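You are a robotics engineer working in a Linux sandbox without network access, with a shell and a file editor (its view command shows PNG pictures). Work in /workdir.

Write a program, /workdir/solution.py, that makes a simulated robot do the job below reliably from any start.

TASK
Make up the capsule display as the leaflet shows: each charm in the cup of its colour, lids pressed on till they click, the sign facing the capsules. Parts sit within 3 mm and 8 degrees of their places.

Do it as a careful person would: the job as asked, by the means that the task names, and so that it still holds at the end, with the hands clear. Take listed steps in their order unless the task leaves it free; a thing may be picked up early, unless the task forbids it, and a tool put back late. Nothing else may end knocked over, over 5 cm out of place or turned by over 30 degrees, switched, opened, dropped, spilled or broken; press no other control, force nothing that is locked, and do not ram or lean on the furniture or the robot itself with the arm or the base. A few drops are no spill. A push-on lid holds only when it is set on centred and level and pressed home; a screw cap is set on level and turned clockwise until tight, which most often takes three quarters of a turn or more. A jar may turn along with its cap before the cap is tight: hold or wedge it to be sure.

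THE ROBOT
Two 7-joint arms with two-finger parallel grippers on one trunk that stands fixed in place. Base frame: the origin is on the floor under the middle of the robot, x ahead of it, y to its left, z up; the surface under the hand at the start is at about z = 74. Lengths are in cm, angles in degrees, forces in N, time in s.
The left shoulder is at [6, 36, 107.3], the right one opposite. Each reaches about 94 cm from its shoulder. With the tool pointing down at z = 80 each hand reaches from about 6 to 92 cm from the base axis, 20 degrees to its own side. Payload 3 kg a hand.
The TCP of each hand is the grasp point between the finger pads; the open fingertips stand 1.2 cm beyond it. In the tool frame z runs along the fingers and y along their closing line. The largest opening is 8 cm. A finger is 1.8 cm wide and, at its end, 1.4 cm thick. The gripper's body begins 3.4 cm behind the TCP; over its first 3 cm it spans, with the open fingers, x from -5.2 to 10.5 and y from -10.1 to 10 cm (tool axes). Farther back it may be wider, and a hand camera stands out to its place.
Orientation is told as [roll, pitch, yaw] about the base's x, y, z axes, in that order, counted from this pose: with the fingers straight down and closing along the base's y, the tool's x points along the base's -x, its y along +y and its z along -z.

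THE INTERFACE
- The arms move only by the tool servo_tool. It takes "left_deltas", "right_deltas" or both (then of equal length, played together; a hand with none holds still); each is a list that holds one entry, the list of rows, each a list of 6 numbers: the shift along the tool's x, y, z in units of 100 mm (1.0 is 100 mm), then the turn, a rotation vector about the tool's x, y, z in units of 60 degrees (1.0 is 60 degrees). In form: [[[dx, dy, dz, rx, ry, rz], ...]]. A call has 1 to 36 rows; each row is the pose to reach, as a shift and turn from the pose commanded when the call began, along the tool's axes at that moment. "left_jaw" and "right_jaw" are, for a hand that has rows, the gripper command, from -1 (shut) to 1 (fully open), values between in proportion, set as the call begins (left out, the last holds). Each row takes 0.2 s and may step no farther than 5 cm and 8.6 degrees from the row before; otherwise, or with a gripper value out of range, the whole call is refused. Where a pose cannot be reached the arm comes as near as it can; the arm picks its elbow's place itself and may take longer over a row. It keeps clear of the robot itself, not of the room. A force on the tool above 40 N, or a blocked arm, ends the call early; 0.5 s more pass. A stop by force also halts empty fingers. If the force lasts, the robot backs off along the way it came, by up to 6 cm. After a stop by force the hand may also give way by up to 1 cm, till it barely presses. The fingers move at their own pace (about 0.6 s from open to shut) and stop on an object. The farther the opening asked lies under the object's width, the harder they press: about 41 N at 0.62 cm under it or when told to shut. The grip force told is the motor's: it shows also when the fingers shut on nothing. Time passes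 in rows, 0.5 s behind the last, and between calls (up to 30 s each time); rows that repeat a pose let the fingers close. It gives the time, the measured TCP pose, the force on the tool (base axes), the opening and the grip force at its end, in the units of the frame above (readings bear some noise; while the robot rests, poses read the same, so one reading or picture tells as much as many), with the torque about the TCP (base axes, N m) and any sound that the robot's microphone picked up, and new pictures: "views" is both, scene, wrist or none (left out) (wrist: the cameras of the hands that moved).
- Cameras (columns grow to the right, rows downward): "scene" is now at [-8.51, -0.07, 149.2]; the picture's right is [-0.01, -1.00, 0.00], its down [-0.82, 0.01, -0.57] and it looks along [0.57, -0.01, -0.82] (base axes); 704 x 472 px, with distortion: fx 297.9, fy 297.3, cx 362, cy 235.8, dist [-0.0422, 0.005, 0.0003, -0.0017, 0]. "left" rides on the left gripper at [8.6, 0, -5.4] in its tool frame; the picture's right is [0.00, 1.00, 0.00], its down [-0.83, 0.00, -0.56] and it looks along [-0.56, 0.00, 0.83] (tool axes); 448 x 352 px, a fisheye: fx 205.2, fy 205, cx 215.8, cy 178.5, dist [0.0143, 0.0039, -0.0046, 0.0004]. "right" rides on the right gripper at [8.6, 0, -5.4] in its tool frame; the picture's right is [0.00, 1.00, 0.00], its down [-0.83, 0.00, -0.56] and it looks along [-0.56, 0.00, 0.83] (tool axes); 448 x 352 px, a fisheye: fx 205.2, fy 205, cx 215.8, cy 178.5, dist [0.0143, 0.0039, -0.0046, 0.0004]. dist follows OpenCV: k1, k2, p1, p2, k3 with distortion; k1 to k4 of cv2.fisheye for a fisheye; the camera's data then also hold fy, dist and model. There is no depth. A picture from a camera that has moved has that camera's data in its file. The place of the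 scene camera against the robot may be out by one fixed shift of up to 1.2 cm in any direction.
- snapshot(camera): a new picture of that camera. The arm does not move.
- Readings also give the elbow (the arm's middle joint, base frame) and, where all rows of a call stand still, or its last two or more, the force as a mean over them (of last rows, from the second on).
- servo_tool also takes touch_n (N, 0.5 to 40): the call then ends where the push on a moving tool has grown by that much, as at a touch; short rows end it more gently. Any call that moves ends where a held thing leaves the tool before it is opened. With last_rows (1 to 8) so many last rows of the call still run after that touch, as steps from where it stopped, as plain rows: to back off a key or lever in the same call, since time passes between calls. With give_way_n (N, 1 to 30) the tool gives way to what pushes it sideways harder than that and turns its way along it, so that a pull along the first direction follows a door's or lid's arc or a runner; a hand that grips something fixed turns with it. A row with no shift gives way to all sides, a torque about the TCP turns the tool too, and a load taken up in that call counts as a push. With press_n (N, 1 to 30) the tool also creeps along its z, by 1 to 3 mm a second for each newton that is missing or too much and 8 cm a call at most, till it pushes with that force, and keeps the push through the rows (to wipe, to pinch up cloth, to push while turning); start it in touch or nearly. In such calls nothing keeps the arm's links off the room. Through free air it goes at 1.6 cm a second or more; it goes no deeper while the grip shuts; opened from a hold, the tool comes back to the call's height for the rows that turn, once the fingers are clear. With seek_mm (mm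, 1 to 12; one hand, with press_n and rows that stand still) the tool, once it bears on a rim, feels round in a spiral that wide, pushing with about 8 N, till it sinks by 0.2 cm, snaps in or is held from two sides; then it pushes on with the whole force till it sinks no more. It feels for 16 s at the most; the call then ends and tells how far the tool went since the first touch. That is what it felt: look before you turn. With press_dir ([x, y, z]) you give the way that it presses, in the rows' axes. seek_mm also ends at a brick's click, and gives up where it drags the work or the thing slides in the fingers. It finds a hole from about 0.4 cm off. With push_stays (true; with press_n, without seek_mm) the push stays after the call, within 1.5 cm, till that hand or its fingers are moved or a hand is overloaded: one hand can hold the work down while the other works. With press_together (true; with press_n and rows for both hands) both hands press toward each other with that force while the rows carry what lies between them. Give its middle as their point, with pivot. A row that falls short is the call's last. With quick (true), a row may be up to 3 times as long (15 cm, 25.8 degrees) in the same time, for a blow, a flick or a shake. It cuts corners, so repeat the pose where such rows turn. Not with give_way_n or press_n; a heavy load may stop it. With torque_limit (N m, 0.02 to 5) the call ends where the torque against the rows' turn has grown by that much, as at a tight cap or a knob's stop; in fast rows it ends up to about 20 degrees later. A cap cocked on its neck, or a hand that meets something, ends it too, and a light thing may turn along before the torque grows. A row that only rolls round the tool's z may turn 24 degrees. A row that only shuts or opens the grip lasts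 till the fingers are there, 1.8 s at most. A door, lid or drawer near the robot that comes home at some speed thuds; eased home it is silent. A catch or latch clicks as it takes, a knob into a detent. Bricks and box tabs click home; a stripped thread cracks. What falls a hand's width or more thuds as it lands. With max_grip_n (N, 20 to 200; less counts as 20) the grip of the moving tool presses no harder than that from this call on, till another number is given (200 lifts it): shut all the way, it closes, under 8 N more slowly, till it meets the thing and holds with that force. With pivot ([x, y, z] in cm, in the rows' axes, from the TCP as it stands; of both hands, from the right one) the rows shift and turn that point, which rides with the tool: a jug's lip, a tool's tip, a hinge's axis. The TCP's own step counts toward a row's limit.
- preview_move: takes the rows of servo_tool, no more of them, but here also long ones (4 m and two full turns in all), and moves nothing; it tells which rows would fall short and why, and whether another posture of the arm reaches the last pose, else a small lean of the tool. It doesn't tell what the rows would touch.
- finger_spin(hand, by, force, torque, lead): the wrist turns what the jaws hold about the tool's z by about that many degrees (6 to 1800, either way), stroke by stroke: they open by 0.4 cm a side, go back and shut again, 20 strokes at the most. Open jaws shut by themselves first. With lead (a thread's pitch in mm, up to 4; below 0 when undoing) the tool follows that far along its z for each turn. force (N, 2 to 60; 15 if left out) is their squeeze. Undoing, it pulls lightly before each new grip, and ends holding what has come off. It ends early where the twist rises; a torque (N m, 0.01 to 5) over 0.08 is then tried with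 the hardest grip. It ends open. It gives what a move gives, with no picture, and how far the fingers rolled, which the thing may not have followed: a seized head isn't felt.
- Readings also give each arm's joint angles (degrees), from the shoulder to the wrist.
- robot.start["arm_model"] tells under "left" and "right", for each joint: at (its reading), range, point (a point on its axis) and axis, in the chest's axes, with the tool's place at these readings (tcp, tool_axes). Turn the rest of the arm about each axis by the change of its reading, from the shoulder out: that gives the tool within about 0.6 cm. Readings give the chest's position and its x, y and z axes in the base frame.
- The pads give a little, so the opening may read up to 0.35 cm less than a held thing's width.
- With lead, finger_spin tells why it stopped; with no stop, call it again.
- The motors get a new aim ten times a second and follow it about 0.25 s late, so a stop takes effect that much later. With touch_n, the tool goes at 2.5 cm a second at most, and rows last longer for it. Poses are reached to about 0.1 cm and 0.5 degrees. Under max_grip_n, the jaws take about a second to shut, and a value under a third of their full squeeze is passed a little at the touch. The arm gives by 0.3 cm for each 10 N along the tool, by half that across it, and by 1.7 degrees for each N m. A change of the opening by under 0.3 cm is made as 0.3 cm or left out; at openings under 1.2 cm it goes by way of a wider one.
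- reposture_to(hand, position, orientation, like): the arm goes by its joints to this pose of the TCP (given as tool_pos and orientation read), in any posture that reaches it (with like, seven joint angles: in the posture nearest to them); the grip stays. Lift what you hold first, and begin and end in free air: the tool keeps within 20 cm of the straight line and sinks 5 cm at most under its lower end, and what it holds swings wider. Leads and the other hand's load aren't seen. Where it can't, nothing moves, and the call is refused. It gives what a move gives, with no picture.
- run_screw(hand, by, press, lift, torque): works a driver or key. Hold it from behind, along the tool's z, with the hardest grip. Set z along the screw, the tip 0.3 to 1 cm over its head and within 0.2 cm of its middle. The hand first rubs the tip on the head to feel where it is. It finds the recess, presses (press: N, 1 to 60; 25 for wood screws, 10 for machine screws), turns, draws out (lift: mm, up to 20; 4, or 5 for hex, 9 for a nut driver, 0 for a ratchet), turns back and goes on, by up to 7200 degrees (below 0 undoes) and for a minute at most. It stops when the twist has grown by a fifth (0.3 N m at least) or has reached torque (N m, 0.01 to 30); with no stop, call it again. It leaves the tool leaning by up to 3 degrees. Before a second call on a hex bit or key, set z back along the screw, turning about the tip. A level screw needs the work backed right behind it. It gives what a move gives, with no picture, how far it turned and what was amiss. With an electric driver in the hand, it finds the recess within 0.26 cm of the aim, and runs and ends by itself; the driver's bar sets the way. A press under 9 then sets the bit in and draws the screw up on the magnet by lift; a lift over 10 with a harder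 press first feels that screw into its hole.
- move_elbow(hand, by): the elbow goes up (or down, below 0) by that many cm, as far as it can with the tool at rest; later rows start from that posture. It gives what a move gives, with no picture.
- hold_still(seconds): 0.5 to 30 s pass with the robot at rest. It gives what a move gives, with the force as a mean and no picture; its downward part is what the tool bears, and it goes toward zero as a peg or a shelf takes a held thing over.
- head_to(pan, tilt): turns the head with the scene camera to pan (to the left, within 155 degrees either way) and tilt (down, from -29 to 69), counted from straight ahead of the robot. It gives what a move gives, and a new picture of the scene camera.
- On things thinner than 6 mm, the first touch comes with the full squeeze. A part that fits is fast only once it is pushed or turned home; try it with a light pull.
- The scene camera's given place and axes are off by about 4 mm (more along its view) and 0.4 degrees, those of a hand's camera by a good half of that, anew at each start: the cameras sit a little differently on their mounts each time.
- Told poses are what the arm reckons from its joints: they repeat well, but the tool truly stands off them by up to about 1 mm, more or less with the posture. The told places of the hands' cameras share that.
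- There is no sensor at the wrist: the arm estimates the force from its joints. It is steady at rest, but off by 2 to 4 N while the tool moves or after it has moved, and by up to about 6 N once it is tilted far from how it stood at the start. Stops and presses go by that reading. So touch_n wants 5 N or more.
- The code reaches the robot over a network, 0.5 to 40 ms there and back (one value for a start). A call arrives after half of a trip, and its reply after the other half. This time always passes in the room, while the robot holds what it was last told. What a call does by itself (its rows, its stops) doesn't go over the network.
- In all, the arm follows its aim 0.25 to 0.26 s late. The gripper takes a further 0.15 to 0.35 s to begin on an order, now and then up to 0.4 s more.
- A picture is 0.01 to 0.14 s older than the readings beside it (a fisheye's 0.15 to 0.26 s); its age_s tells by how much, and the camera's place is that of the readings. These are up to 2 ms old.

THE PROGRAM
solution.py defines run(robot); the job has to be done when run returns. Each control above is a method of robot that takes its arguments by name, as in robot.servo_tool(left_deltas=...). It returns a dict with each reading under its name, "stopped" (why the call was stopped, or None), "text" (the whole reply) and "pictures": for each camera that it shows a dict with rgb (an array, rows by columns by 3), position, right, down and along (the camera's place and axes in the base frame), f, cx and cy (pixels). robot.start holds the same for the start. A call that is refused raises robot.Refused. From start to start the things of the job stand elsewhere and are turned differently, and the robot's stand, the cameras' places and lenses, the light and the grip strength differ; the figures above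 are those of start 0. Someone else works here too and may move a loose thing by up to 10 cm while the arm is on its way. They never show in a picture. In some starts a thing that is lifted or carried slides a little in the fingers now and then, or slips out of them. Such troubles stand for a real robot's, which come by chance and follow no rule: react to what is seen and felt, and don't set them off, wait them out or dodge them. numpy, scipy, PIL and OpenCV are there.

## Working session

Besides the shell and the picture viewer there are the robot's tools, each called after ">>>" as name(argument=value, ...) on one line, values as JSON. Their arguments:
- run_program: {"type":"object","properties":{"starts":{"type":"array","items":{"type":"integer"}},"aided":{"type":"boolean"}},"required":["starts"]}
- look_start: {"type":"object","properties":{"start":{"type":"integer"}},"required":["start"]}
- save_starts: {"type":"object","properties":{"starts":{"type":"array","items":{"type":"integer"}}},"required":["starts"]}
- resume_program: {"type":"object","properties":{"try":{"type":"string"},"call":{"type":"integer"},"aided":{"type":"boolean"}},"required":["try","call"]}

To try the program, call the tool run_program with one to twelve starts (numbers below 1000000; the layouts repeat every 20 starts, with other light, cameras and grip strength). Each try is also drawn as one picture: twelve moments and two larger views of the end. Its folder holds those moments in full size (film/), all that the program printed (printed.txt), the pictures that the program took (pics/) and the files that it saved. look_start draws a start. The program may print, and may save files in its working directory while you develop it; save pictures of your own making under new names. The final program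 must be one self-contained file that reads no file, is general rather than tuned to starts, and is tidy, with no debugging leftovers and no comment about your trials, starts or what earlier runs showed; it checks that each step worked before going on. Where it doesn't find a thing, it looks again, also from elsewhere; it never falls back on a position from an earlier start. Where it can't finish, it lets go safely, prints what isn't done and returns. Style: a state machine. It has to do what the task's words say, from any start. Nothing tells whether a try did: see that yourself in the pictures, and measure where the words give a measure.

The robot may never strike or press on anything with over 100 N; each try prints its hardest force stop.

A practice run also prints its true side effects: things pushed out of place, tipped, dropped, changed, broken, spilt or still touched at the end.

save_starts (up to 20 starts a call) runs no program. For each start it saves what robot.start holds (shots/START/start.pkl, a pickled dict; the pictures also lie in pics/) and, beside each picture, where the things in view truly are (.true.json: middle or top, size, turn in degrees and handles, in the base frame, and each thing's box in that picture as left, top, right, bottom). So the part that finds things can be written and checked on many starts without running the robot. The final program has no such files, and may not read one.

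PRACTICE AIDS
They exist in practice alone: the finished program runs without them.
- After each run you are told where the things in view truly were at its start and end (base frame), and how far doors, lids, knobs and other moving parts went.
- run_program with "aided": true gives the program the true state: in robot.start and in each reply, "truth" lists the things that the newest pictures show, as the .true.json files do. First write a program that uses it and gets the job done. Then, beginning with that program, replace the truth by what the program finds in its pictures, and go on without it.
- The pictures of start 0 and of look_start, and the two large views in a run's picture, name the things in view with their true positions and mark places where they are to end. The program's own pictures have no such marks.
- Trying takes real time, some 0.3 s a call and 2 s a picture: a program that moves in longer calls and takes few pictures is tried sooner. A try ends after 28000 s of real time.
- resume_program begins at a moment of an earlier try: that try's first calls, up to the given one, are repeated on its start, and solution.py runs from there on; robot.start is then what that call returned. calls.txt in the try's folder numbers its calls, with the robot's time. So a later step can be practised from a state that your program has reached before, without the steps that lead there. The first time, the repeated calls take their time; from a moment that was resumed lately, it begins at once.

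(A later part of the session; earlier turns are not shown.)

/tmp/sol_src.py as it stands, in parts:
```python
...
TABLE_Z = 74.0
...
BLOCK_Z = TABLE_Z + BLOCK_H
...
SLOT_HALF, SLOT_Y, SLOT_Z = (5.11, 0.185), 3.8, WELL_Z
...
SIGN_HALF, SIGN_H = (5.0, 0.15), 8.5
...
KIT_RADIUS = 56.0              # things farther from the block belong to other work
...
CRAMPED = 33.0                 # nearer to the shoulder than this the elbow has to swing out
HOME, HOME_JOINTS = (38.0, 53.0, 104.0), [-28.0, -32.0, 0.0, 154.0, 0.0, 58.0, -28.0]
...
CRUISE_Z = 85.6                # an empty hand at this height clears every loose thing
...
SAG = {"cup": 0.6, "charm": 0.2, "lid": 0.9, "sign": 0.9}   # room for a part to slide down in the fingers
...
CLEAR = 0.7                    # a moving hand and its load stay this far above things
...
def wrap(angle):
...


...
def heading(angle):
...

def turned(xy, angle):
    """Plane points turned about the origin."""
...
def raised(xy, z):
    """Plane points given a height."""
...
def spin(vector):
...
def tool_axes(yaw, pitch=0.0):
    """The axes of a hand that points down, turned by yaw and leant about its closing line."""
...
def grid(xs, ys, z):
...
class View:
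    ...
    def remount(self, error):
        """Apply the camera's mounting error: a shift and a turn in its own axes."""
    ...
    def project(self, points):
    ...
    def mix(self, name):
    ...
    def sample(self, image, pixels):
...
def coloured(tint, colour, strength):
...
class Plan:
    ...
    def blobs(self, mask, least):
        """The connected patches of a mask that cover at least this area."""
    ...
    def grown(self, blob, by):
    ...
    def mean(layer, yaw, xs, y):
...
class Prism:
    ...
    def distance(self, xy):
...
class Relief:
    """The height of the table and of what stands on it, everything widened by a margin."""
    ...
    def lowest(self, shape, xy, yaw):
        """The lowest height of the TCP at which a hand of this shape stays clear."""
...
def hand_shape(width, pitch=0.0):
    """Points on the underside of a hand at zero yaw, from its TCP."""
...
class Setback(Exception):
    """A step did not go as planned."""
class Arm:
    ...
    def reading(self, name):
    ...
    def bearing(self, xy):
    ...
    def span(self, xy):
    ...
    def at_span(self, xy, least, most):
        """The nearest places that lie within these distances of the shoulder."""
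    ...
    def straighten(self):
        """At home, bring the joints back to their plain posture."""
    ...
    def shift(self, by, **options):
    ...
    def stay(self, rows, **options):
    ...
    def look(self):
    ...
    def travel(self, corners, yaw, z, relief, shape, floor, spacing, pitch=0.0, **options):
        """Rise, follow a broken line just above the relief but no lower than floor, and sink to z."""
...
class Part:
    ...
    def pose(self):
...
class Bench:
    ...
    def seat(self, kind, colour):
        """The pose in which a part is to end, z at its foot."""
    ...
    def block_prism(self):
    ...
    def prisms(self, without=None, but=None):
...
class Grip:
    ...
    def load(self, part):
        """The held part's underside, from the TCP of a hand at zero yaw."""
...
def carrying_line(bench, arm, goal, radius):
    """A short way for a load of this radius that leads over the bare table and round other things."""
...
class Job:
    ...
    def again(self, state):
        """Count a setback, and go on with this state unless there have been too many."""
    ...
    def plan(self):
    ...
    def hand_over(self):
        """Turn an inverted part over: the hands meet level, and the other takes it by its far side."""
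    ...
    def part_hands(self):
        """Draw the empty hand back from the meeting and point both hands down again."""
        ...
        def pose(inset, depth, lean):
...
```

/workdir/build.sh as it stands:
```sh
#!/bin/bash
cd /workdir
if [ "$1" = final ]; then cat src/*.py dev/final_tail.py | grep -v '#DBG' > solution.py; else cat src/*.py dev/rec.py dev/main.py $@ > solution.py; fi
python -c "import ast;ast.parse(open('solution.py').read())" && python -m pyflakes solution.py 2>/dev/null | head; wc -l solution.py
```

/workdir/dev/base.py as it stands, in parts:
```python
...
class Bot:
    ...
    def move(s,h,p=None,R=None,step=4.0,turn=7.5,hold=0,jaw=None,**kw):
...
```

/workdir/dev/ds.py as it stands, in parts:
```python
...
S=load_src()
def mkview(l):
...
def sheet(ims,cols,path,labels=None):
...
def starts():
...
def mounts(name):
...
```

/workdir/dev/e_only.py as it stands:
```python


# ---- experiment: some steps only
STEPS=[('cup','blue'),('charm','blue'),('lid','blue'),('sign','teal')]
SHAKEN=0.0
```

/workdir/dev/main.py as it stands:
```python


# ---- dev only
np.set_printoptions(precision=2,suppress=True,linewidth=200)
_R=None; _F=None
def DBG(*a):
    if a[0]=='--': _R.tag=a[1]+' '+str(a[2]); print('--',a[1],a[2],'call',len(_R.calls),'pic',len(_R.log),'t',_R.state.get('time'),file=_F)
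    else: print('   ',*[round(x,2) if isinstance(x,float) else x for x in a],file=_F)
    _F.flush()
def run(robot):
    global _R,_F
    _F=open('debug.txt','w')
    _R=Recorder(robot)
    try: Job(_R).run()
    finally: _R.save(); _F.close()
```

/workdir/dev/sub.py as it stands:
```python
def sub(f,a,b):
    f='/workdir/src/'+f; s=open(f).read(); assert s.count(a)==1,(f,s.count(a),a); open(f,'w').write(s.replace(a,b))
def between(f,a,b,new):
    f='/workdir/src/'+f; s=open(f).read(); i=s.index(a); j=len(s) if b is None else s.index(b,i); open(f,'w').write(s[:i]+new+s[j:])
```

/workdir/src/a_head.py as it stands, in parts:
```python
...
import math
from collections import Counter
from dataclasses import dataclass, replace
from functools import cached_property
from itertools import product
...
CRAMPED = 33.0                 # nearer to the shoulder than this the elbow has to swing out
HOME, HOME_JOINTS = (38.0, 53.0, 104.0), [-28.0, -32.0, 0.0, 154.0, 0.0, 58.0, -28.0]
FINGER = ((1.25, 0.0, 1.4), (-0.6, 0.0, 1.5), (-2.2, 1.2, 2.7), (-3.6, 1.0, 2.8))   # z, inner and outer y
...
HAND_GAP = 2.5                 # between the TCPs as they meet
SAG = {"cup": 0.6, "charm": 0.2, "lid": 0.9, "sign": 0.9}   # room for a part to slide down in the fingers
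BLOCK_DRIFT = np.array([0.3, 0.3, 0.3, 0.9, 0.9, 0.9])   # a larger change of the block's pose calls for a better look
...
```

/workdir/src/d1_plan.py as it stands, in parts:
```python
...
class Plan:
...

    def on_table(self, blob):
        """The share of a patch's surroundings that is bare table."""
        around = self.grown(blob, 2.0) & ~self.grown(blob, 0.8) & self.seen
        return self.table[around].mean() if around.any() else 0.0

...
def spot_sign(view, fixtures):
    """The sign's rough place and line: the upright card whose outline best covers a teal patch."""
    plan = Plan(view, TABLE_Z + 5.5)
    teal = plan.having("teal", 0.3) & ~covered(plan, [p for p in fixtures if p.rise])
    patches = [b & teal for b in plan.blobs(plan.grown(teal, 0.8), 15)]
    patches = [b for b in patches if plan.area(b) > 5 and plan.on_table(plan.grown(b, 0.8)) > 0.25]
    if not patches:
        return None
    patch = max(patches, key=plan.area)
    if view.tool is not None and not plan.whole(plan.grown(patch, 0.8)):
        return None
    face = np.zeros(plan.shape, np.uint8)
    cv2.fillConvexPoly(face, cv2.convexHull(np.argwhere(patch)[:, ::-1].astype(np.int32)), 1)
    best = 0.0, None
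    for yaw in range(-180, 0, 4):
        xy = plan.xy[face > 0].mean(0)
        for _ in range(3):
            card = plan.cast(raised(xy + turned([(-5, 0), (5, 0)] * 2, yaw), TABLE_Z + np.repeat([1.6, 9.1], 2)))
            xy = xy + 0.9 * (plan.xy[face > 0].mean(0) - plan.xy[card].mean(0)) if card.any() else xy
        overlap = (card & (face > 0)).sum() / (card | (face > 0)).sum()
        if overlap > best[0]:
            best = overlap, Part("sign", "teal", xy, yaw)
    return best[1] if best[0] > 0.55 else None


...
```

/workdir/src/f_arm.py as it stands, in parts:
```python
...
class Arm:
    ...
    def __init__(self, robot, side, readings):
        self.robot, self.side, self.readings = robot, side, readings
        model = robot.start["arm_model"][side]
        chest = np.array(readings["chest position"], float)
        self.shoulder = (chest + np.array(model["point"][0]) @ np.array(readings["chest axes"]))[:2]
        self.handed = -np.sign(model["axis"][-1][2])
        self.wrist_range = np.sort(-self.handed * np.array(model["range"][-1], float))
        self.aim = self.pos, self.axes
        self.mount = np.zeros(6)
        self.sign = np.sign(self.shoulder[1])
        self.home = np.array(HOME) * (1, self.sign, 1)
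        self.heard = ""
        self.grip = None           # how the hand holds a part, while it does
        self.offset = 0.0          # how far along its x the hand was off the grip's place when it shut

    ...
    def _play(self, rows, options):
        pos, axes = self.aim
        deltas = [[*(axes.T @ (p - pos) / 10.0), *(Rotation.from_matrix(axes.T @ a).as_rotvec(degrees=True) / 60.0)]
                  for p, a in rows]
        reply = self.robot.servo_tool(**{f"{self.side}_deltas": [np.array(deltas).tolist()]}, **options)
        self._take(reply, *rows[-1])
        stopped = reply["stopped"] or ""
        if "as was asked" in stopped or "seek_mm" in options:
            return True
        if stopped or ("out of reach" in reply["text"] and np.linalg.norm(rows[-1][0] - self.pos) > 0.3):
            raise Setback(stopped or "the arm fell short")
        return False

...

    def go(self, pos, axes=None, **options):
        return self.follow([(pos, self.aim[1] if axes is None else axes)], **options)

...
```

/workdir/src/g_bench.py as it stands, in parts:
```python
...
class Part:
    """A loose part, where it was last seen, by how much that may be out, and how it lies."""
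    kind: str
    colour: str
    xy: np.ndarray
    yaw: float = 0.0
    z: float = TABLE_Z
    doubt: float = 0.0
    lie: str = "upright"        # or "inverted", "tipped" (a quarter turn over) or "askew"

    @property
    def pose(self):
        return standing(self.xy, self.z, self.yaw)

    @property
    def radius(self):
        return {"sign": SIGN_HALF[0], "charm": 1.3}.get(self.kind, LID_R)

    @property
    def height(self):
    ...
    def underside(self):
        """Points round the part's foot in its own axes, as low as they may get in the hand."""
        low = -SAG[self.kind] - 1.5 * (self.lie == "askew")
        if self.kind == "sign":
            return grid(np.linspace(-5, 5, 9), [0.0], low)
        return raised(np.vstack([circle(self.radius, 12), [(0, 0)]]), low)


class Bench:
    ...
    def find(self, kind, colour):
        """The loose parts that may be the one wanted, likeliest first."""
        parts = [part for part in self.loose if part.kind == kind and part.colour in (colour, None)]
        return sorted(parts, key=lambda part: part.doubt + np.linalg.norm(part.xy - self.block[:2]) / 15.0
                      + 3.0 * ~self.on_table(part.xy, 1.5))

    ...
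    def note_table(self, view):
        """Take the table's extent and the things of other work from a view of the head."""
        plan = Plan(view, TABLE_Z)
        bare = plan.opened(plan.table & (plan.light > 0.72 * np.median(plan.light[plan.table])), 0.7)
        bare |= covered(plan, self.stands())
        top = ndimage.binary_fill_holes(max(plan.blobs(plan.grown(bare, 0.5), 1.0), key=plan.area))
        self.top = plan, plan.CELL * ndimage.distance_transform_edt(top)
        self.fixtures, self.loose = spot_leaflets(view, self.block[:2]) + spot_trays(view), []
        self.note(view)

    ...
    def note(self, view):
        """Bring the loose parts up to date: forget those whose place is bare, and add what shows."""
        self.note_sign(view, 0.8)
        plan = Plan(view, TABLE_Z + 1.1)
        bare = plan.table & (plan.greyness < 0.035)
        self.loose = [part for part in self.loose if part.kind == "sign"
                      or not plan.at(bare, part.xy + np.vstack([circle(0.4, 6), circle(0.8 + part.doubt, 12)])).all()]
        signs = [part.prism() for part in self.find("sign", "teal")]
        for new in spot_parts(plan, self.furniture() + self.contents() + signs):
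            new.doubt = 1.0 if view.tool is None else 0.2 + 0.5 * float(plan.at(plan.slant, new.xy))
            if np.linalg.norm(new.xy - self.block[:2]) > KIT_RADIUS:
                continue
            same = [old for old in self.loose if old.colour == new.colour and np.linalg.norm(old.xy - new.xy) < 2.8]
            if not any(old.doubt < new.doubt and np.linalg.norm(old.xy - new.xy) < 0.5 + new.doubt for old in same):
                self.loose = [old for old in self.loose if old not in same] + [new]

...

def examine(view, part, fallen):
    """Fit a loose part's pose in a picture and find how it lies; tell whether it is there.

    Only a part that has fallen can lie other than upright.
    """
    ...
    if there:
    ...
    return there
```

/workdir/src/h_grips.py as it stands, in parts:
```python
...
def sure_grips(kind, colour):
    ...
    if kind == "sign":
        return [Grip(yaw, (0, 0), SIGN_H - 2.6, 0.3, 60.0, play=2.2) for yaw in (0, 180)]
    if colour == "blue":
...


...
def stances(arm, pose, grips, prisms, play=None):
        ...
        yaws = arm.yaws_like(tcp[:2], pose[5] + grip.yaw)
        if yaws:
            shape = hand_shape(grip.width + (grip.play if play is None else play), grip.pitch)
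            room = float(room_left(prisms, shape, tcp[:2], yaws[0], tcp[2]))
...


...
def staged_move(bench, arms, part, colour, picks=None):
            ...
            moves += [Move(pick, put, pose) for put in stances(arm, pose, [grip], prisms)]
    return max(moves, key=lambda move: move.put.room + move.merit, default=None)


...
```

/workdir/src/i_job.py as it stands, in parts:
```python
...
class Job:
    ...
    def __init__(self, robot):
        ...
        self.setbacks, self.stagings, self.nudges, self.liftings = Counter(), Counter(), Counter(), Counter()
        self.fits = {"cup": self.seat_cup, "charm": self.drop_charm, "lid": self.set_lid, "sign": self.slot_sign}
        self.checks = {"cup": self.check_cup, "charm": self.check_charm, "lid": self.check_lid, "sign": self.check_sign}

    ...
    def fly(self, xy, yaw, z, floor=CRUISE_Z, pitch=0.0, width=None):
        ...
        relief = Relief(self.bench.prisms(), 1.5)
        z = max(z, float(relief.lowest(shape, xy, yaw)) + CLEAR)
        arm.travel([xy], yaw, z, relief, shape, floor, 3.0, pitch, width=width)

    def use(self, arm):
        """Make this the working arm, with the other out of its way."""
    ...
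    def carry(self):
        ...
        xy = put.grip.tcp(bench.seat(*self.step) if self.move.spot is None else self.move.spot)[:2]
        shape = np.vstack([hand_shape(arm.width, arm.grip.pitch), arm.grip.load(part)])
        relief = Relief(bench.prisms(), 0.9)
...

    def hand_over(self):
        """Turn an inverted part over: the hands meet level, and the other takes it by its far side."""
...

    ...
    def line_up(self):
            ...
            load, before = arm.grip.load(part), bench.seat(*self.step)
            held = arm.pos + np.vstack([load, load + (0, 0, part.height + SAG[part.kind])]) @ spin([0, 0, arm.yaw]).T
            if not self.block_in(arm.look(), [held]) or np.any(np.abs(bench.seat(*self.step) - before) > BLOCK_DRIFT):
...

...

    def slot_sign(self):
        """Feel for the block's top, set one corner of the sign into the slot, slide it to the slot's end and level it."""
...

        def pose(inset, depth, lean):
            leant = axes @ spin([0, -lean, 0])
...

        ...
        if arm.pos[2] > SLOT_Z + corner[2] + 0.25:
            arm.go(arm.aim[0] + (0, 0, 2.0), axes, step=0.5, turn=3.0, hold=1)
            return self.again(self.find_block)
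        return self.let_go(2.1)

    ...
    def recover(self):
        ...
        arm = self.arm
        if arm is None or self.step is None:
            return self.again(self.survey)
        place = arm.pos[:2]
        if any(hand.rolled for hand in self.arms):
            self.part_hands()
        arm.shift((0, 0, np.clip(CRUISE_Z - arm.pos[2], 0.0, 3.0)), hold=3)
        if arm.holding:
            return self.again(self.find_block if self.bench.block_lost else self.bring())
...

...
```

View /workdir/v/a.png

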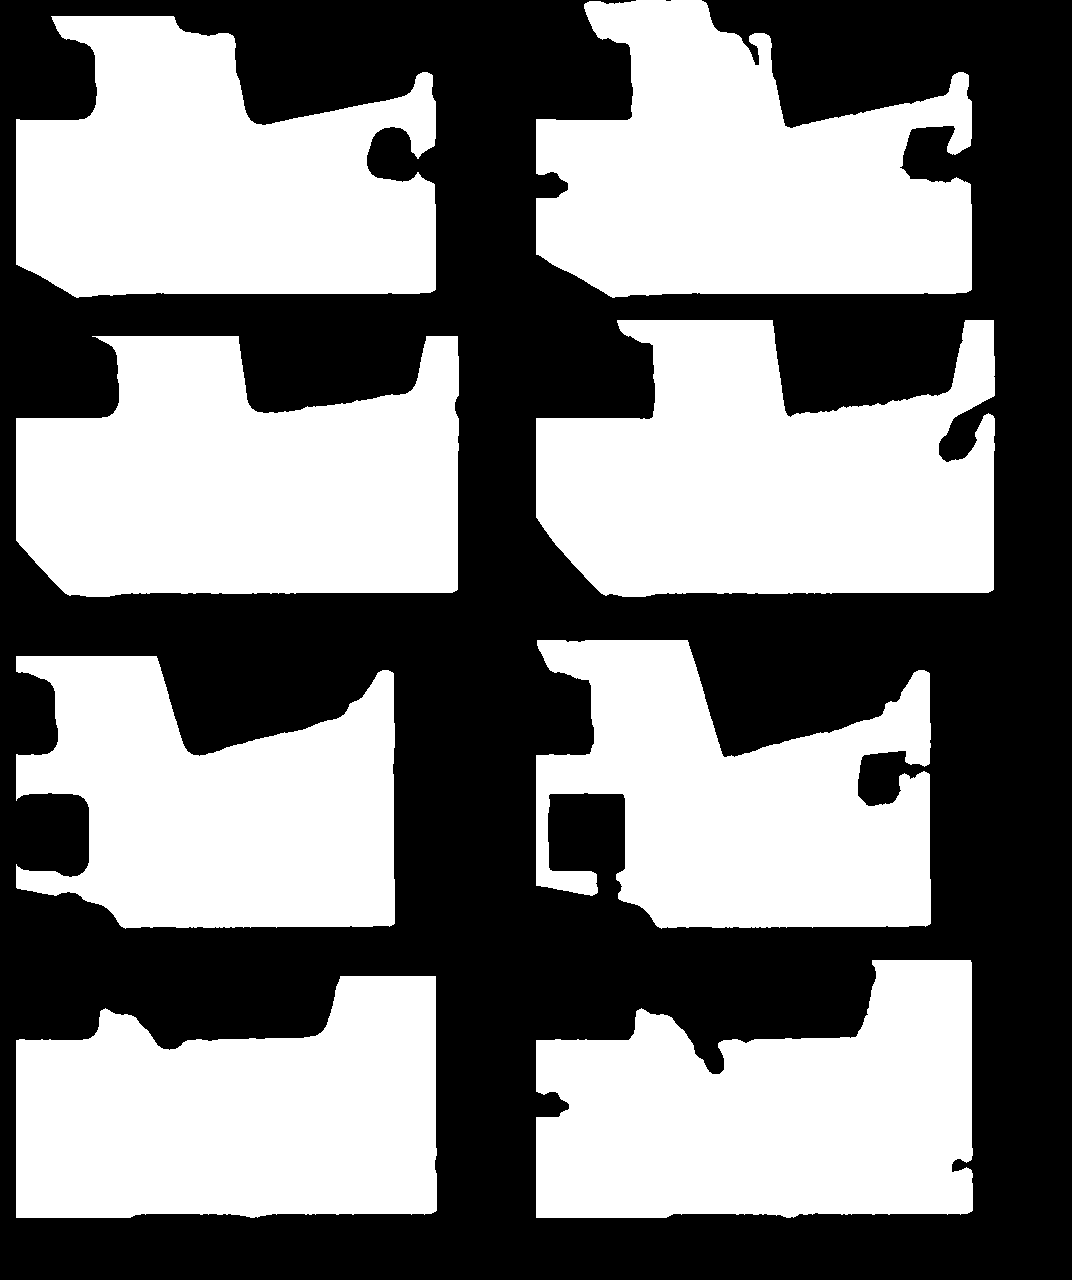

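```bash
cd /workdir/dev; python - <<'E'
from ds import *
for s in (4,19):
    st,T=starts()[s]
    T=T if isinstance(T,list) else T.get('things',T)
    print([(t['name'],t['centre'][:2]) for t in T if 'lid' in t['name']])
E
grep -A2 "locate ('lid', 'green')" ../runs/025_start4/debug.txt | grep measure
```

```text
[('capsule lid', [33.5, -6.0]), ('capsule lid', [34.8, -18.5]), ('capsule lid', [35.2, -28.6]), ('capsule lid', [55.4, -34.9])]
[('capsule lid', [41.1, -9.1]), ('capsule lid', [43.0, -33.0]), ('capsule lid', [51.7, -28.1]), ('capsule lid', [39.3, -19.7])]
    measure lid [22.33  7.58 74.    0.    0.    0.  ] None
    measure lid [20.82 11.61 74.    0.    0.    0.  ] askew
    measure lid [21.05 18.14 74.    0.    0.    0.  ] askew
    measure lid [21.05 21.95 74.    0.    0.    0.  ] None
    measure lid [20.75 13.42 74.    0.    0.    0.  ] None
    measure lid [20.5   3.88 74.    0.    0.    0.  ] None
    measure lid [20.36  8.81 74.    0.    0.    0.  ] askew
    measure lid [20.85  2.85 74.    0.    0.    0.  ] None
    measure lid [20.   -3.04 74.    0.    0.    0.  ] None
    measure lid [20.38  0.67 74.    0.    0.    0.  ] askew
    measure lid [20.7  6.2 74.   0.   0.   0. ] askew
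    measure lid [ 55.38 -34.88  74.     0.     0.     0.  ] upright
```

```bash
cd /workdir/dev; cat > t_sg3.py <<'E'
from ds import *
def sign_foot(view):
    pos,axes,_=view.tool
    depths=np.arange(1.5,14.0,0.05)
    edge=np.array([S.grid([S.SIGN_HALF[0]],np.linspace(-1.2,1.2,49),z) for z in depths])
    pix=view.project(pos+edge@axes.T)
    teal=S.coloured(view.sample(view.tint,pix),'teal',0.25)
    lab=S.ndimage.label(teal)[0]
    k=np.bincount(lab[:20][lab[:20]>0]).argmax() if (lab[:20]>0).any() else -1
    rows=(lab==k).any(1)
    lv=view.sample(view.mix('teal'),pix)[:,18:31].max(1)
    d=depths[rows].max() if rows.any() else 0
    fall=-S.ndimage.gaussian_filter1d(lv,3,order=1)
    w=np.abs(depths-d)<1.0
    return d,depths[w][fall[w].argmax()] if w.any() else 0
ims=[]
for f in sorted(glob.glob(f'/workdir/runs/{sys.argv[1]}/log.pkl')):
    name=f.split('/')[-2]; log=pickle.load(open(f,'rb')); M=mounts(name); out=[]
    for k,l in enumerate(log):
        if 'sign' in l['tag'] and l['cam']!='scene' and l['state'][l['cam']+'_grip_width']<0.5:
            v=mkview(l).remount(M[l['cam']]); t=[t for t in l['truth'] or [] if 'sign' in t['name']]
            pos,axes,_=v.tool
            tr=''
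            if t: tr=np.round([(np.array(t[0]['centre'])-pos)@axes[:,0],pos[2]-t[0]['foot_top_z'][0]],2).tolist()
            out.append((l['tag'][:4],np.round(sign_foot(v),2).tolist(),tr))
    print(name,*out[:5])
E
python t_sg3.py '025*'
```

```text
025_start10 ('take', [4.55, 5.5], [-0.12, 5.83]) ('line', [3.6, 3.4], [-0.08, 5.88])
025_start11
025_start13 ('take', [5.55, 5.9], [0.1, 5.85]) ('line', [4.0, 3.1], [-0.12, 5.85])
025_start14 ('take', [5.5, 5.75], [-0.02, 5.92]) ('line', [3.25, 2.35], [-0.06, 5.97])
025_start15 ('take', [6.0, 5.95], [0.21, 5.85]) ('line', [3.6, 3.05], [0.16, 5.82])
025_start16 ('take', [5.45, 5.7], [0.08, 5.87]) ('line', [7.85, 7.4], [0.72, 9.18]) ('find', [7.85, 8.8], [0.76, 9.4]) ('find', [9.3, 8.35], [0.68, 9.41]) ('find', [12.1, 12.6], [1.06, 9.63])
025_start17 ('take', [4.3, 3.35], [-0.06, 5.83]) ('line', [3.3, 4.2], [-0.07, 5.75])
025_start19
025_start2 ('take', [3.75, 2.8], [-0.03, 6.01]) ('line', [3.15, 2.8], [0.0, 6.03])
025_start4 ('take', [4.55, 5.5], [-0.11, 5.91]) ('line', [3.05, 3.15], [-0.17, 5.91])
025_start5
025_start8 ('take', [5.55, 5.65], [-0.07, 5.96]) ('line', [3.05, 2.95], [-0.05, 6.01])
```

```bash
cd /workdir/dev; cat > t_tmp.py <<'E'
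from ds import *
ims=[];lab=[]
for name in ('025_start10','025_start14','025_start2','025_start4','025_start17'):
    log=pickle.load(open(f'/workdir/runs/{name}/log.pkl','rb')); M=mounts(name)
    for l in log:
        if 'sign' in l['tag'] and l['cam']!='scene' and l['state'][l['cam']+'_grip_width']<0.5:
            v=mkview(l).remount(M[l['cam']]); pos,axes,_=v.tool
            c=v.project(pos+axes@[5,0,5.9]); x,y=np.rint(c).astype(int)
            im=cv2.resize(v.rgb[y-25:y+65,x-15:x+15],None,fx=4,fy=4,interpolation=cv2.INTER_CUBIC)
            cv2.line(im,(0,int((c[1]-y+25.5)*4)),(25,int((c[1]-y+25.5)*4)),(255,0,0),1)
            ims.append(im); lab.append(name[9:]+l['tag'][:4])
sheet(ims,10,'/workdir/v/a.png',lab)
E
python t_tmp.py
```

```text
(no output)
```

View /workdir/v/a.png

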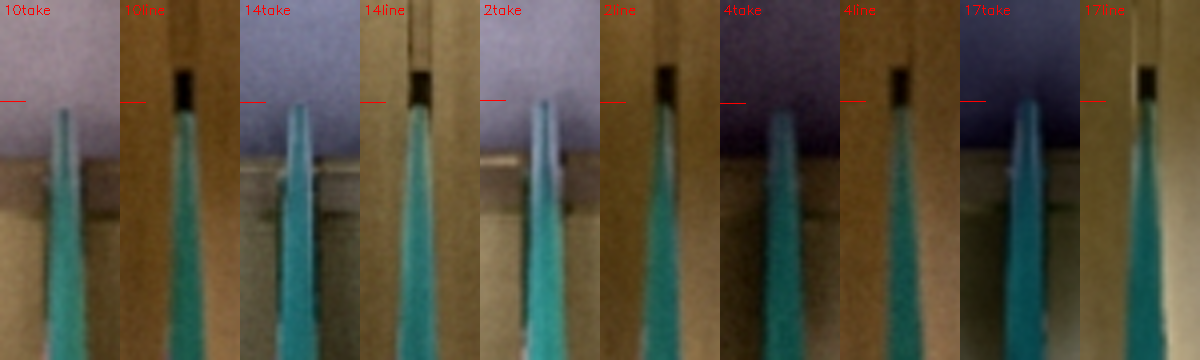

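```bash
cd /workdir/dev; cat > t_sg3.py <<'E'
from ds import *
np.set_printoptions(precision=2,suppress=True,linewidth=200)
def sign_foot(view,show=False):
    pos,axes,_=view.tool
    depths=np.arange(2.0,13.0,0.05)
    edge=np.array([S.grid([S.SIGN_HALF[0]],np.linspace(-0.9,0.9,37),z) for z in depths])
    red=view.sample(view.tint,view.project(pos+edge@axes.T))[...,0]
    ridge=np.median(red,1)-red.min(1)
    if show: print(ridge[:140:5]); print(red.min(1)[:140:5])
    return [depths[np.argmax(ridge<t)] for t in (0.12,0.2,0.3)]+[depths[np.argmax(red.min(1)>t)] for t in(-0.1,-0.2)]
for f in sorted(glob.glob(f'/workdir/runs/{sys.argv[1]}/log.pkl')):
    name=f.split('/')[-2]; log=pickle.load(open(f,'rb')); M=mounts(name); out=[]
    for k,l in enumerate(log):
        if 'sign' in l['tag'] and l['cam']!='scene' and l['state'][l['cam']+'_grip_width']<0.5:
            v=mkview(l).remount(M[l['cam']]); t=[t for t in l['truth'] or [] if 'sign' in t['name']]
            pos,axes,_=v.tool
            dx,dz=(np.array(t[0]['centre'])-pos)@axes[:,0],pos[2]-t[0]['foot_top_z'][0]
            want=3.6/(3.6-dx)*(dz+5.4)-5.4
            print(name,l['tag'][:4],round(want,2),np.array(sign_foot(v,name.endswith('14')))-want)
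E
python t_sg3.py '025*'
```

```text
025_start10 take 5.47 [-0.02 -0.42 -1.57  0.03 -0.42]
025_start10 line 5.62 [ 0.38  0.23  0.08  0.08 -0.12]
025_start13 take 6.17 [-0.22 -0.42 -1.32 -0.17 -0.42]
025_start13 line 5.47 [0.43 0.38 0.28 0.28 0.13]
[0.84 0.8  0.81 0.73 0.66 0.61 0.52 0.48 0.43 0.36 0.31 0.3  0.3  0.29 0.25 0.15 0.05 0.01 0.01 0.01 0.01 0.01 0.01 0.01 0.01 0.01 0.01 0.01]
[-0.77 -0.73 -0.71 -0.64 -0.57 -0.52 -0.44 -0.42 -0.42 -0.37 -0.33 -0.3  -0.31 -0.3  -0.26 -0.15 -0.05 -0.01 -0.01 -0.01 -0.01 -0.01 -0.01 -0.01 -0.01 -0.01 -0.02 -0.02]
025_start14 take 5.87 [-0.02 -0.22 -1.12  0.03 -0.22]
[0.83 0.8  0.74 0.68 0.63 0.59 0.56 0.54 0.5  0.47 0.44 0.42 0.36 0.33 0.28 0.21 0.06 0.02 0.02 0.02 0.02 0.02 0.02 0.02 0.02 0.02 0.02 0.03]
[-0.66 -0.62 -0.56 -0.5  -0.46 -0.41 -0.38 -0.35 -0.32 -0.3  -0.27 -0.25 -0.2  -0.17 -0.12 -0.05  0.11  0.15  0.15  0.15  0.15  0.15  0.15  0.15  0.15  0.16  0.15  0.14]
025_start14 line 5.78 [ 0.17  0.02 -0.33 -0.18 -0.73]
025_start15 take 6.56 [-0.16 -0.31 -0.46 -0.31 -0.46]
025_start15 line 6.34 [-0.09 -0.19 -0.34 -0.34 -0.59]
025_start16 take 6.12 [-0.32 -0.52 -0.97 -0.22 -0.47]
025_start16 line 12.82 [-5.07 -5.27 -5.42 -5.47 -5.62]
025_start16 find 13.37 [-2.42 -3.22 -4.27 -2.77 -4.42]
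025_start16 find 12.86 [-2.76 -4.51 -5.21 -1.06 -3.06]
025_start16 find 15.91 [-13.91  -4.81  -5.66 -13.91 -13.91]
025_start16 find 15.73 [ -3.88  -5.78  -7.08 -13.73  -4.43]
025_start17 take 5.63 [0.67 0.57 0.42 0.57 0.42]
025_start17 line 5.55 [ 0.8   0.6   0.1   0.15 -0.85]
025_start2 take 5.9 [-0.1  -0.5  -1.75 -0.05 -0.4 ]
025_start2 line 6.03 [-0.03 -0.13 -0.33 -0.48 -1.88]
025_start4 take 5.58 [ 0.27  0.12 -0.08  0.02 -0.18]
025_start4 line 5.41 [ 0.44  0.29 -0.06 -0.06 -1.01]
025_start8 take 5.74 [ 0.21  0.01 -0.14  0.16 -0.04]
025_start8 line 5.84 [ 0.16  0.06 -0.09 -0.09 -0.39]
```

```bash
cd /workdir/dev; cat > ed.py <<'E'
from sub import *
# ---- head
sub('a_head','from collections import Counter\n','from collections import Counter\nfrom contextlib import suppress\n')
sub('a_head','''HOME, HOME_JOINTS''','''WRIST = 20.7                   # from the TCP back to the wrist's joints
HOME, HOME_JOINTS''')
sub('a_head','"lid": 0.9, "sign": 0.9}','"lid": 0.9, "sign": 0.6}')
# ---- table hull
sub('g_bench','''        top = ndimage.binary_fill_holes(max(plan.blobs(plan.grown(bare, 0.5), 1.0), key=plan.area))
''','''        top = plan.hull(max(plan.blobs(plan.grown(bare, 0.5), 1.0), key=plan.area))
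''')
sub('g_bench','''        return sorted(parts, key=lambda part: part.doubt + np.linalg.norm(part.xy - self.block[:2]) / 15.0
                      + 3.0 * ~self.on_table(part.xy, 1.5))''','''        return sorted(parts, key=lambda part: part.doubt + np.linalg.norm(part.xy - self.block[:2]) / 15.0)''')
sub('g_bench','''            if np.linalg.norm(new.xy - self.block[:2]) > KIT_RADIUS:''','''            if np.linalg.norm(new.xy - self.block[:2]) > KIT_RADIUS or not self.on_table(new.xy, 0.7 * new.radius):''')
sub('d1_plan','''    def on_table(self, blob):''','''    def hull(self, blob):
        mask = np.zeros(self.shape, np.uint8)
        return cv2.fillConvexPoly(mask, cv2.convexHull(np.argwhere(blob)[:, ::-1].astype(np.int32)), 1) > 0

    def on_table(self, blob):''')
between('d1_plan','    face = np.zeros(plan.shape, np.uint8)','    best = 0.0, None','')
sub('d1_plan','    best = 0.0, None\n','    face, best = plan.hull(patch), (0.0, None)\n')
sub('d1_plan','xy = plan.xy[face > 0].mean(0)\n','xy = plan.xy[face].mean(0)\n')
sub('d1_plan','(plan.xy[face > 0].mean(0) -','(plan.xy[face].mean(0) -')
sub('d1_plan','(card & (face > 0)).sum() / (card | (face > 0)).sum()','(card & face).sum() / (card | face).sum()')
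# ---- staging turns a charm towards its final yaw; leant grips keep the wrist off the shoulder
sub('h_grips','''    return max(moves, key=lambda move: move.put.room + move.merit, default=None)''',
'''    return max(moves, default=None, key=lambda move: move.put.room + move.merit
               - (part.kind == "charm") * abs(wrap(move.spot[5] - seat[5])) / 150.0)''')
sub('h_grips','''        if yaws:
''','''        wrist = tcp - WRIST * tool_axes(pose[5] + grip.yaw, grip.pitch)[:, 2]
        if yaws and (grip.pitch == 0 or arm.span(wrist[:2]) > CRAMPED - 2.0):
''')
sub('h_grips','SIGN_H - 2.6, 0.3, 60.0','SIGN_H - 2.9, 0.3, 60.0')
# ---- arm
sub('f_arm','''        self.heard = ""
''','''        self.heard = ""
        self.stuck = False         # whether a move has ended at the end of a joint
''')
sub('f_arm','''        if stopped or ("out of reach" in reply["text"] and np.linalg.norm(rows[-1][0] - self.pos) > 0.3):
            raise Setback(stopped or "the arm fell short")
''','''        self.stuck = "out of reach" in reply["text"] and np.linalg.norm(rows[-1][0] - self.pos) > 0.3
        if stopped or self.stuck:
            raise Setback(stopped or "the arm fell short")
''')
sub('f_arm','''    def go(self, pos''','''    def unwind(self):
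        """Work a stuck arm up into free air, leaning a wrist that has flipped over, and straighten it from there."""
        for _ in range(6):
            xy, flipped = self.pos[:2], abs(self.reading("joint angles")[4]) > 90.0
            outward = heading(self.bearing(xy))
            if self.pos[2] < CRUISE_Z + 8.0:
                with suppress(Setback):
                    self.go(self.pos + raised(np.clip(45.0 - self.span(xy), -3.0, 3.0) * outward, 3.0),
                            spin(raised(turned(outward, -90.0), 0.0) * 7.0 * flipped) @ self.axes)
        self.straighten()

    def go(self, pos''')
sub('i_job','''        z = max(z, float(relief.lowest(shape, xy, yaw)) + CLEAR)
''','''        z = max(z, float(relief.lowest(shape, xy, yaw)) + CLEAR)
        if arm.span(arm.pos[:2]) < CRAMPED - 3.0:   # so near its shoulder a hand cannot rise
            arm.travel([arm.at_span(arm.pos[:2], CRAMPED - 2.0, CRAMPED)], arm.yaw, arm.pos[2], relief, shape, 0.0, 1.5, arm.pitch)
''')
sub('i_job','''        place = arm.pos[:2]
        if any(hand.rolled for hand in self.arms):
            self.part_hands()
        arm.shift((0, 0, np.clip(CRUISE_Z - arm.pos[2], 0.0, 3.0)), hold=3)
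''','''        place, stuck = arm.pos[:2], arm.stuck
        if any(hand.rolled for hand in self.arms):
            self.part_hands()
        with suppress(Setback):
            arm.shift((0, 0, np.clip(CRUISE_Z - arm.pos[2], 0.0, 3.0)), hold=3)
        if stuck:
            arm.unwind()
''')
# ---- sign
sub('g_bench','''or "askew"

''','''or "askew"
    slid: bool = False          # whether it has slid down in the fingers that hold it

''')
sub('g_bench','low = -SAG[self.kind] - 1.5 * (self.lie == "askew")','low = -SAG[self.kind] - 1.5 * (self.lie == "askew") - 5.0 * self.slid')
sub('g_bench','''def examine(''','''def sign_offset(view, depth):
    """How far along its x a hand is off the middle of the sign it holds, if the foot is this far past the TCP.

    The camera sees the sign edge on: as a ridge, poor in red, that ends at its nearer foot corner.
    """
    (pos, axes, _), depths = view.tool, np.arange(2.0, 13.0, 0.05)
    edge = np.array([grid([SIGN_HALF[0]], np.linspace(-0.9, 0.9, 37), z) for z in depths])
    red = view.sample(view.tint, view.project(pos + edge @ axes.T))[..., 0]
    end = depths[np.r_[np.median(red, 1)[:-1] - red.min(1)[:-1] > 0.2, False].argmin()]
    eye = (view.pos - pos) @ axes
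    return (SIGN_HALF[0] - eye[0]) * (1.0 - (depth - eye[2]) / (end - eye[2]))


def examine(''')
between('i_job','''        shape = np.vstack([hand_shape(arm.width, arm.grip.pitch), arm.grip.load(part)])''','''    def hand_over(''','''        line = carrying_line(bench, arm, xy, part.radius)
        beside = int(np.sum(bench.block_prism().distance(np.array(line)) > part.radius))
        if part.kind == "sign" and 0 < beside < len(line):
            self.convey(line[:beside])
            line = line[beside:]
            part.slid |= abs(sign_offset(arm.look(), arm.grip.height) - arm.offset) > 0.3
            DBG('porch', sign_offset(arm.look(), arm.grip.height), arm.offset)  #DBG
        self.convey(line)
        return self.line_up if self.move.spot is None else self.set_down

    def convey(self, line):
        arm, yaw = self.arm, self.move.put.yaw
        shape = np.vstack([hand_shape(arm.width, arm.grip.pitch), arm.grip.load(self.part)])
        relief = Relief(self.bench.prisms(), 0.9)
        z = float(relief.lowest(shape, line[-1], yaw)) + CLEAR
        arm.travel(line, yaw, z, relief, shape, 0.0, 1.5, arm.grip.pitch)
        DBG('carried', z, arm.width)  #DBG
        if not arm.holding:
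            raise Setback("the part is gone from the hand")

''')
sub('i_job','''np.vstack([load, load + (0, 0, part.height + SAG[part.kind])])''','''np.vstack([load, raised(load[:, :2], part.height - arm.grip.height)])''')
between('i_job','''    def slot_sign(self):''','''        def pose(inset''','''    def feel_sign(self):
        """Stand the sign on the block beside its slot, to feel how far its foot is below the hand."""
        arm = self.arm
        self.target[:2] += self.target[:2] - arm.pos[:2]
        beside = self.target + raised(0.8 * heading(self.bench.block[5] + 90.0), BLOCK_Z - SLOT_Z)
        arm.go(raised(beside[:2], arm.aim[0][2]))
        arm.go(beside - (0, 0, 0.3), step=0.3, touch_n=6.0)
        arm.stay(5, press_n=7.0)
        DBG('probe', arm.pos - beside, arm.reading('force'), sign_offset(arm.look(), arm.pos[2] - BLOCK_Z), arm.offset)  #DBG
        return self.regrip_sign if self.part.slid or abs(arm.pos[2] - beside[2]) > 0.35 else self.slot_sign

    def regrip_sign(self):
        """Let a sign that has slid in the fingers settle level on the block, and take it afresh."""
        arm = self.arm
        arm.stay(8, press_n=9.0)
        arm.stay(6, width=1.4)
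        arm.go(raised(arm.aim[0][:2], BLOCK_Z + arm.grip.height), step=0.5, hold=1, touch_n=7.0)
        arm.stay(8, width=0.0, max_grip_n=arm.grip.force)
        if not arm.holding:
            raise Setback("the sign is gone from the hand")
        self.part.slid, arm.offset = False, sign_offset(arm.look(), arm.pos[2] - BLOCK_Z)
        DBG('regripped', arm.pos[2] - BLOCK_Z, arm.width, arm.offset)  #DBG
        arm.shift((0, 0, 1.3), step=0.5, hold=1)
        return self.again(self.line_up)

    def slot_sign(self):
        """Set one corner of the sign into the slot, slide it to the slot's end and level it."""
        arm = self.arm
        axes = tool_axes(self.bench.block[5] + arm.grip.yaw)
        corner = np.array([SIGN_HALF[0] - arm.offset, 0.0, arm.pos[2] - BLOCK_Z])
        end = self.target + axes @ corner

''')
sub('i_job','''            arm.go(arm.aim[0] + (0, 0, 2.0), axes, step=0.5, turn=3.0, hold=1)
            return self.again(self.find_block)''','''            arm.go(arm.aim[0] + (0, 0, 2.5), axes, step=0.5, turn=3.0, hold=1)
            self.part.slid = True
            return self.again(self.line_up)''')
sub('i_job','"lid": self.set_lid, "sign": self.slot_sign}','"lid": self.set_lid, "sign": self.feel_sign}')
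E
python ed.py && cd .. && ./build.sh; cat dev/e_only.py dev/e_fault.py
```

```text
Traceback (most recent call last):
  File "/workdir/dev/ed.py", line 3, in <module>
    sub('a_head','from collections import Counter\n','from collections import Counter\nfrom contextlib import suppress\n')
    ~~~^^^^^^^^^^^^^^^^^^^^^^^^^^^^^^^^^^^^^^^^^^^^^^^^^^^^^^^^^^^^^^^^^^^^^^^^^^^^^^^^^^^^^^^^^^^^^^^^^^^^^^^^^^^^^^^^^^^
  File "/workdir/dev/sub.py", line 2, in sub
    f='/workdir/src/'+f; s=open(f).read(); assert s.count(a)==1,(f,s.count(a),a); open(f,'w').write(s.replace(a,b))
                           ~~~~^^^
FileNotFoundError: [Errno 2] No such file or directory: '/workdir/src/a_head'
cat: dev/e_only.py: No such file or directory
cat: dev/e_fault.py: No such file or directory
```

```bash
cd /workdir/dev; cat > sub.py <<'E'
def _p(f): return '/workdir/src/'+f+('' if f.endswith('.py') else '.py')
def sub(f,a,b):
    f=_p(f); s=open(f).read(); assert s.count(a)==1,(f,s.count(a),a); open(f,'w').write(s.replace(a,b))
def between(f,a,b,new):
    f=_p(f); s=open(f).read(); assert s.count(a)==1,(f,s.count(a),a); i=s.index(a); j=s.index(b,i); open(f,'w').write(s[:i]+new+s[j:])
E
cp -r ../src /tmp/src_025; python ed.py && cd .. && ./build.sh; cat /workdir/dev/e_only.py /workdir/dev/e_fault.py
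```

```text
1999 solution.py


# ---- experiment: some steps only
STEPS=[('cup','blue'),('charm','blue'),('lid','blue'),('sign','teal')]
SHAKEN=0.0


# ---- experiment: let parts fall on the way
_RNG=np.random.default_rng()
FAULTS=Counter()
class Job(Job):
    def carry(self):
        arm=self.arm
        if self.step[0] not in FAULT_KINDS or FAULTS[self.step]>=1 or self.move.spot is not None: return super().carry()
        FAULTS[self.step]+=1
        plain=arm.follow
        def cut(poses,**kw):
            del arm.follow
            d=np.array([np.linalg.norm(p[0][:2]-poses[-1][0][:2]) for p in poses])
            want=_RNG.uniform(0.5,FAULT_FAR); k=max(2,int(np.abs(d-want).argmin()))
            plain(poses[:k+1],**kw)
            if d[k]<1.6: plain([(arm.aim[0]+raised(_RNG.normal(0,0.7,2),0.),arm.aim[1])])
            DBG('FAULT',d[k],arm.pos)
            arm.stay(4,width=arm.width+1.0); arm.shift((0,0,2.5)); arm.stay(6,width=0.0)
            raise Setback('injected')
        arm.follow=cut
        return super().carry()
FAULT_KINDS=('cup','charm','lid'); FAULT_FAR=8.0
```

```bash
cd /workdir/dev; cat > ed.py <<'E'
from sub import *
sub('i_job','''        if arm is None or self.step is None:
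            return self.again(self.survey)
''','''        if arm is None:
            return self.again(self.survey)
''')
sub('i_job','''            arm.unwind()
''','''            arm.unwind()
        if self.step is None:
            return self.again(self.survey)
''')
E
python ed.py; cat > e_slide.py <<'E'


# ---- experiment: the sign slides in the fingers on the way
_RNG=np.random.default_rng()
STEPS=[('sign','teal')]
class Job(Job):
    faults=0
    def convey(self,line):
        arm=self.arm
        if self.faults or len(line)<4: return super().convey(line)
        self.faults=1
        k=len(line)-2
        super().convey(line[:k])
        up,dx,lean=_RNG.uniform(0.3,2.0),_RNG.uniform(-1,1),_RNG.uniform(-6,6)
        if arm.pos[2]-arm.grip.height<TABLE_Z+1.6:
            arm.shift((0,0,-1.3),step=0.3,hold=1)
            arm.stay(6,width=1.4); a=arm.aim[1]
            arm.go(arm.aim[0]+(0,0,1.3+up)+dx*a[:,0],a@spin([0,lean,0]),step=0.5,turn=2.0,hold=1)
            arm.stay(8,width=0.0)
            arm.go(arm.aim[0]+(0,0,0.1*abs(lean)),a,turn=2.0,hold=1)
            DBG('FAULT',1.3+up,dx,lean,arm.width)
        super().convey(line[k:])
E
cat > e_stuck.py <<'E'


# ---- experiment: only get free
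class Job(Job):
    def calibrate(self): return self.finish
E
cd ..; ./build.sh dev/e_slide.py
```

```text
2023 solution.py
```

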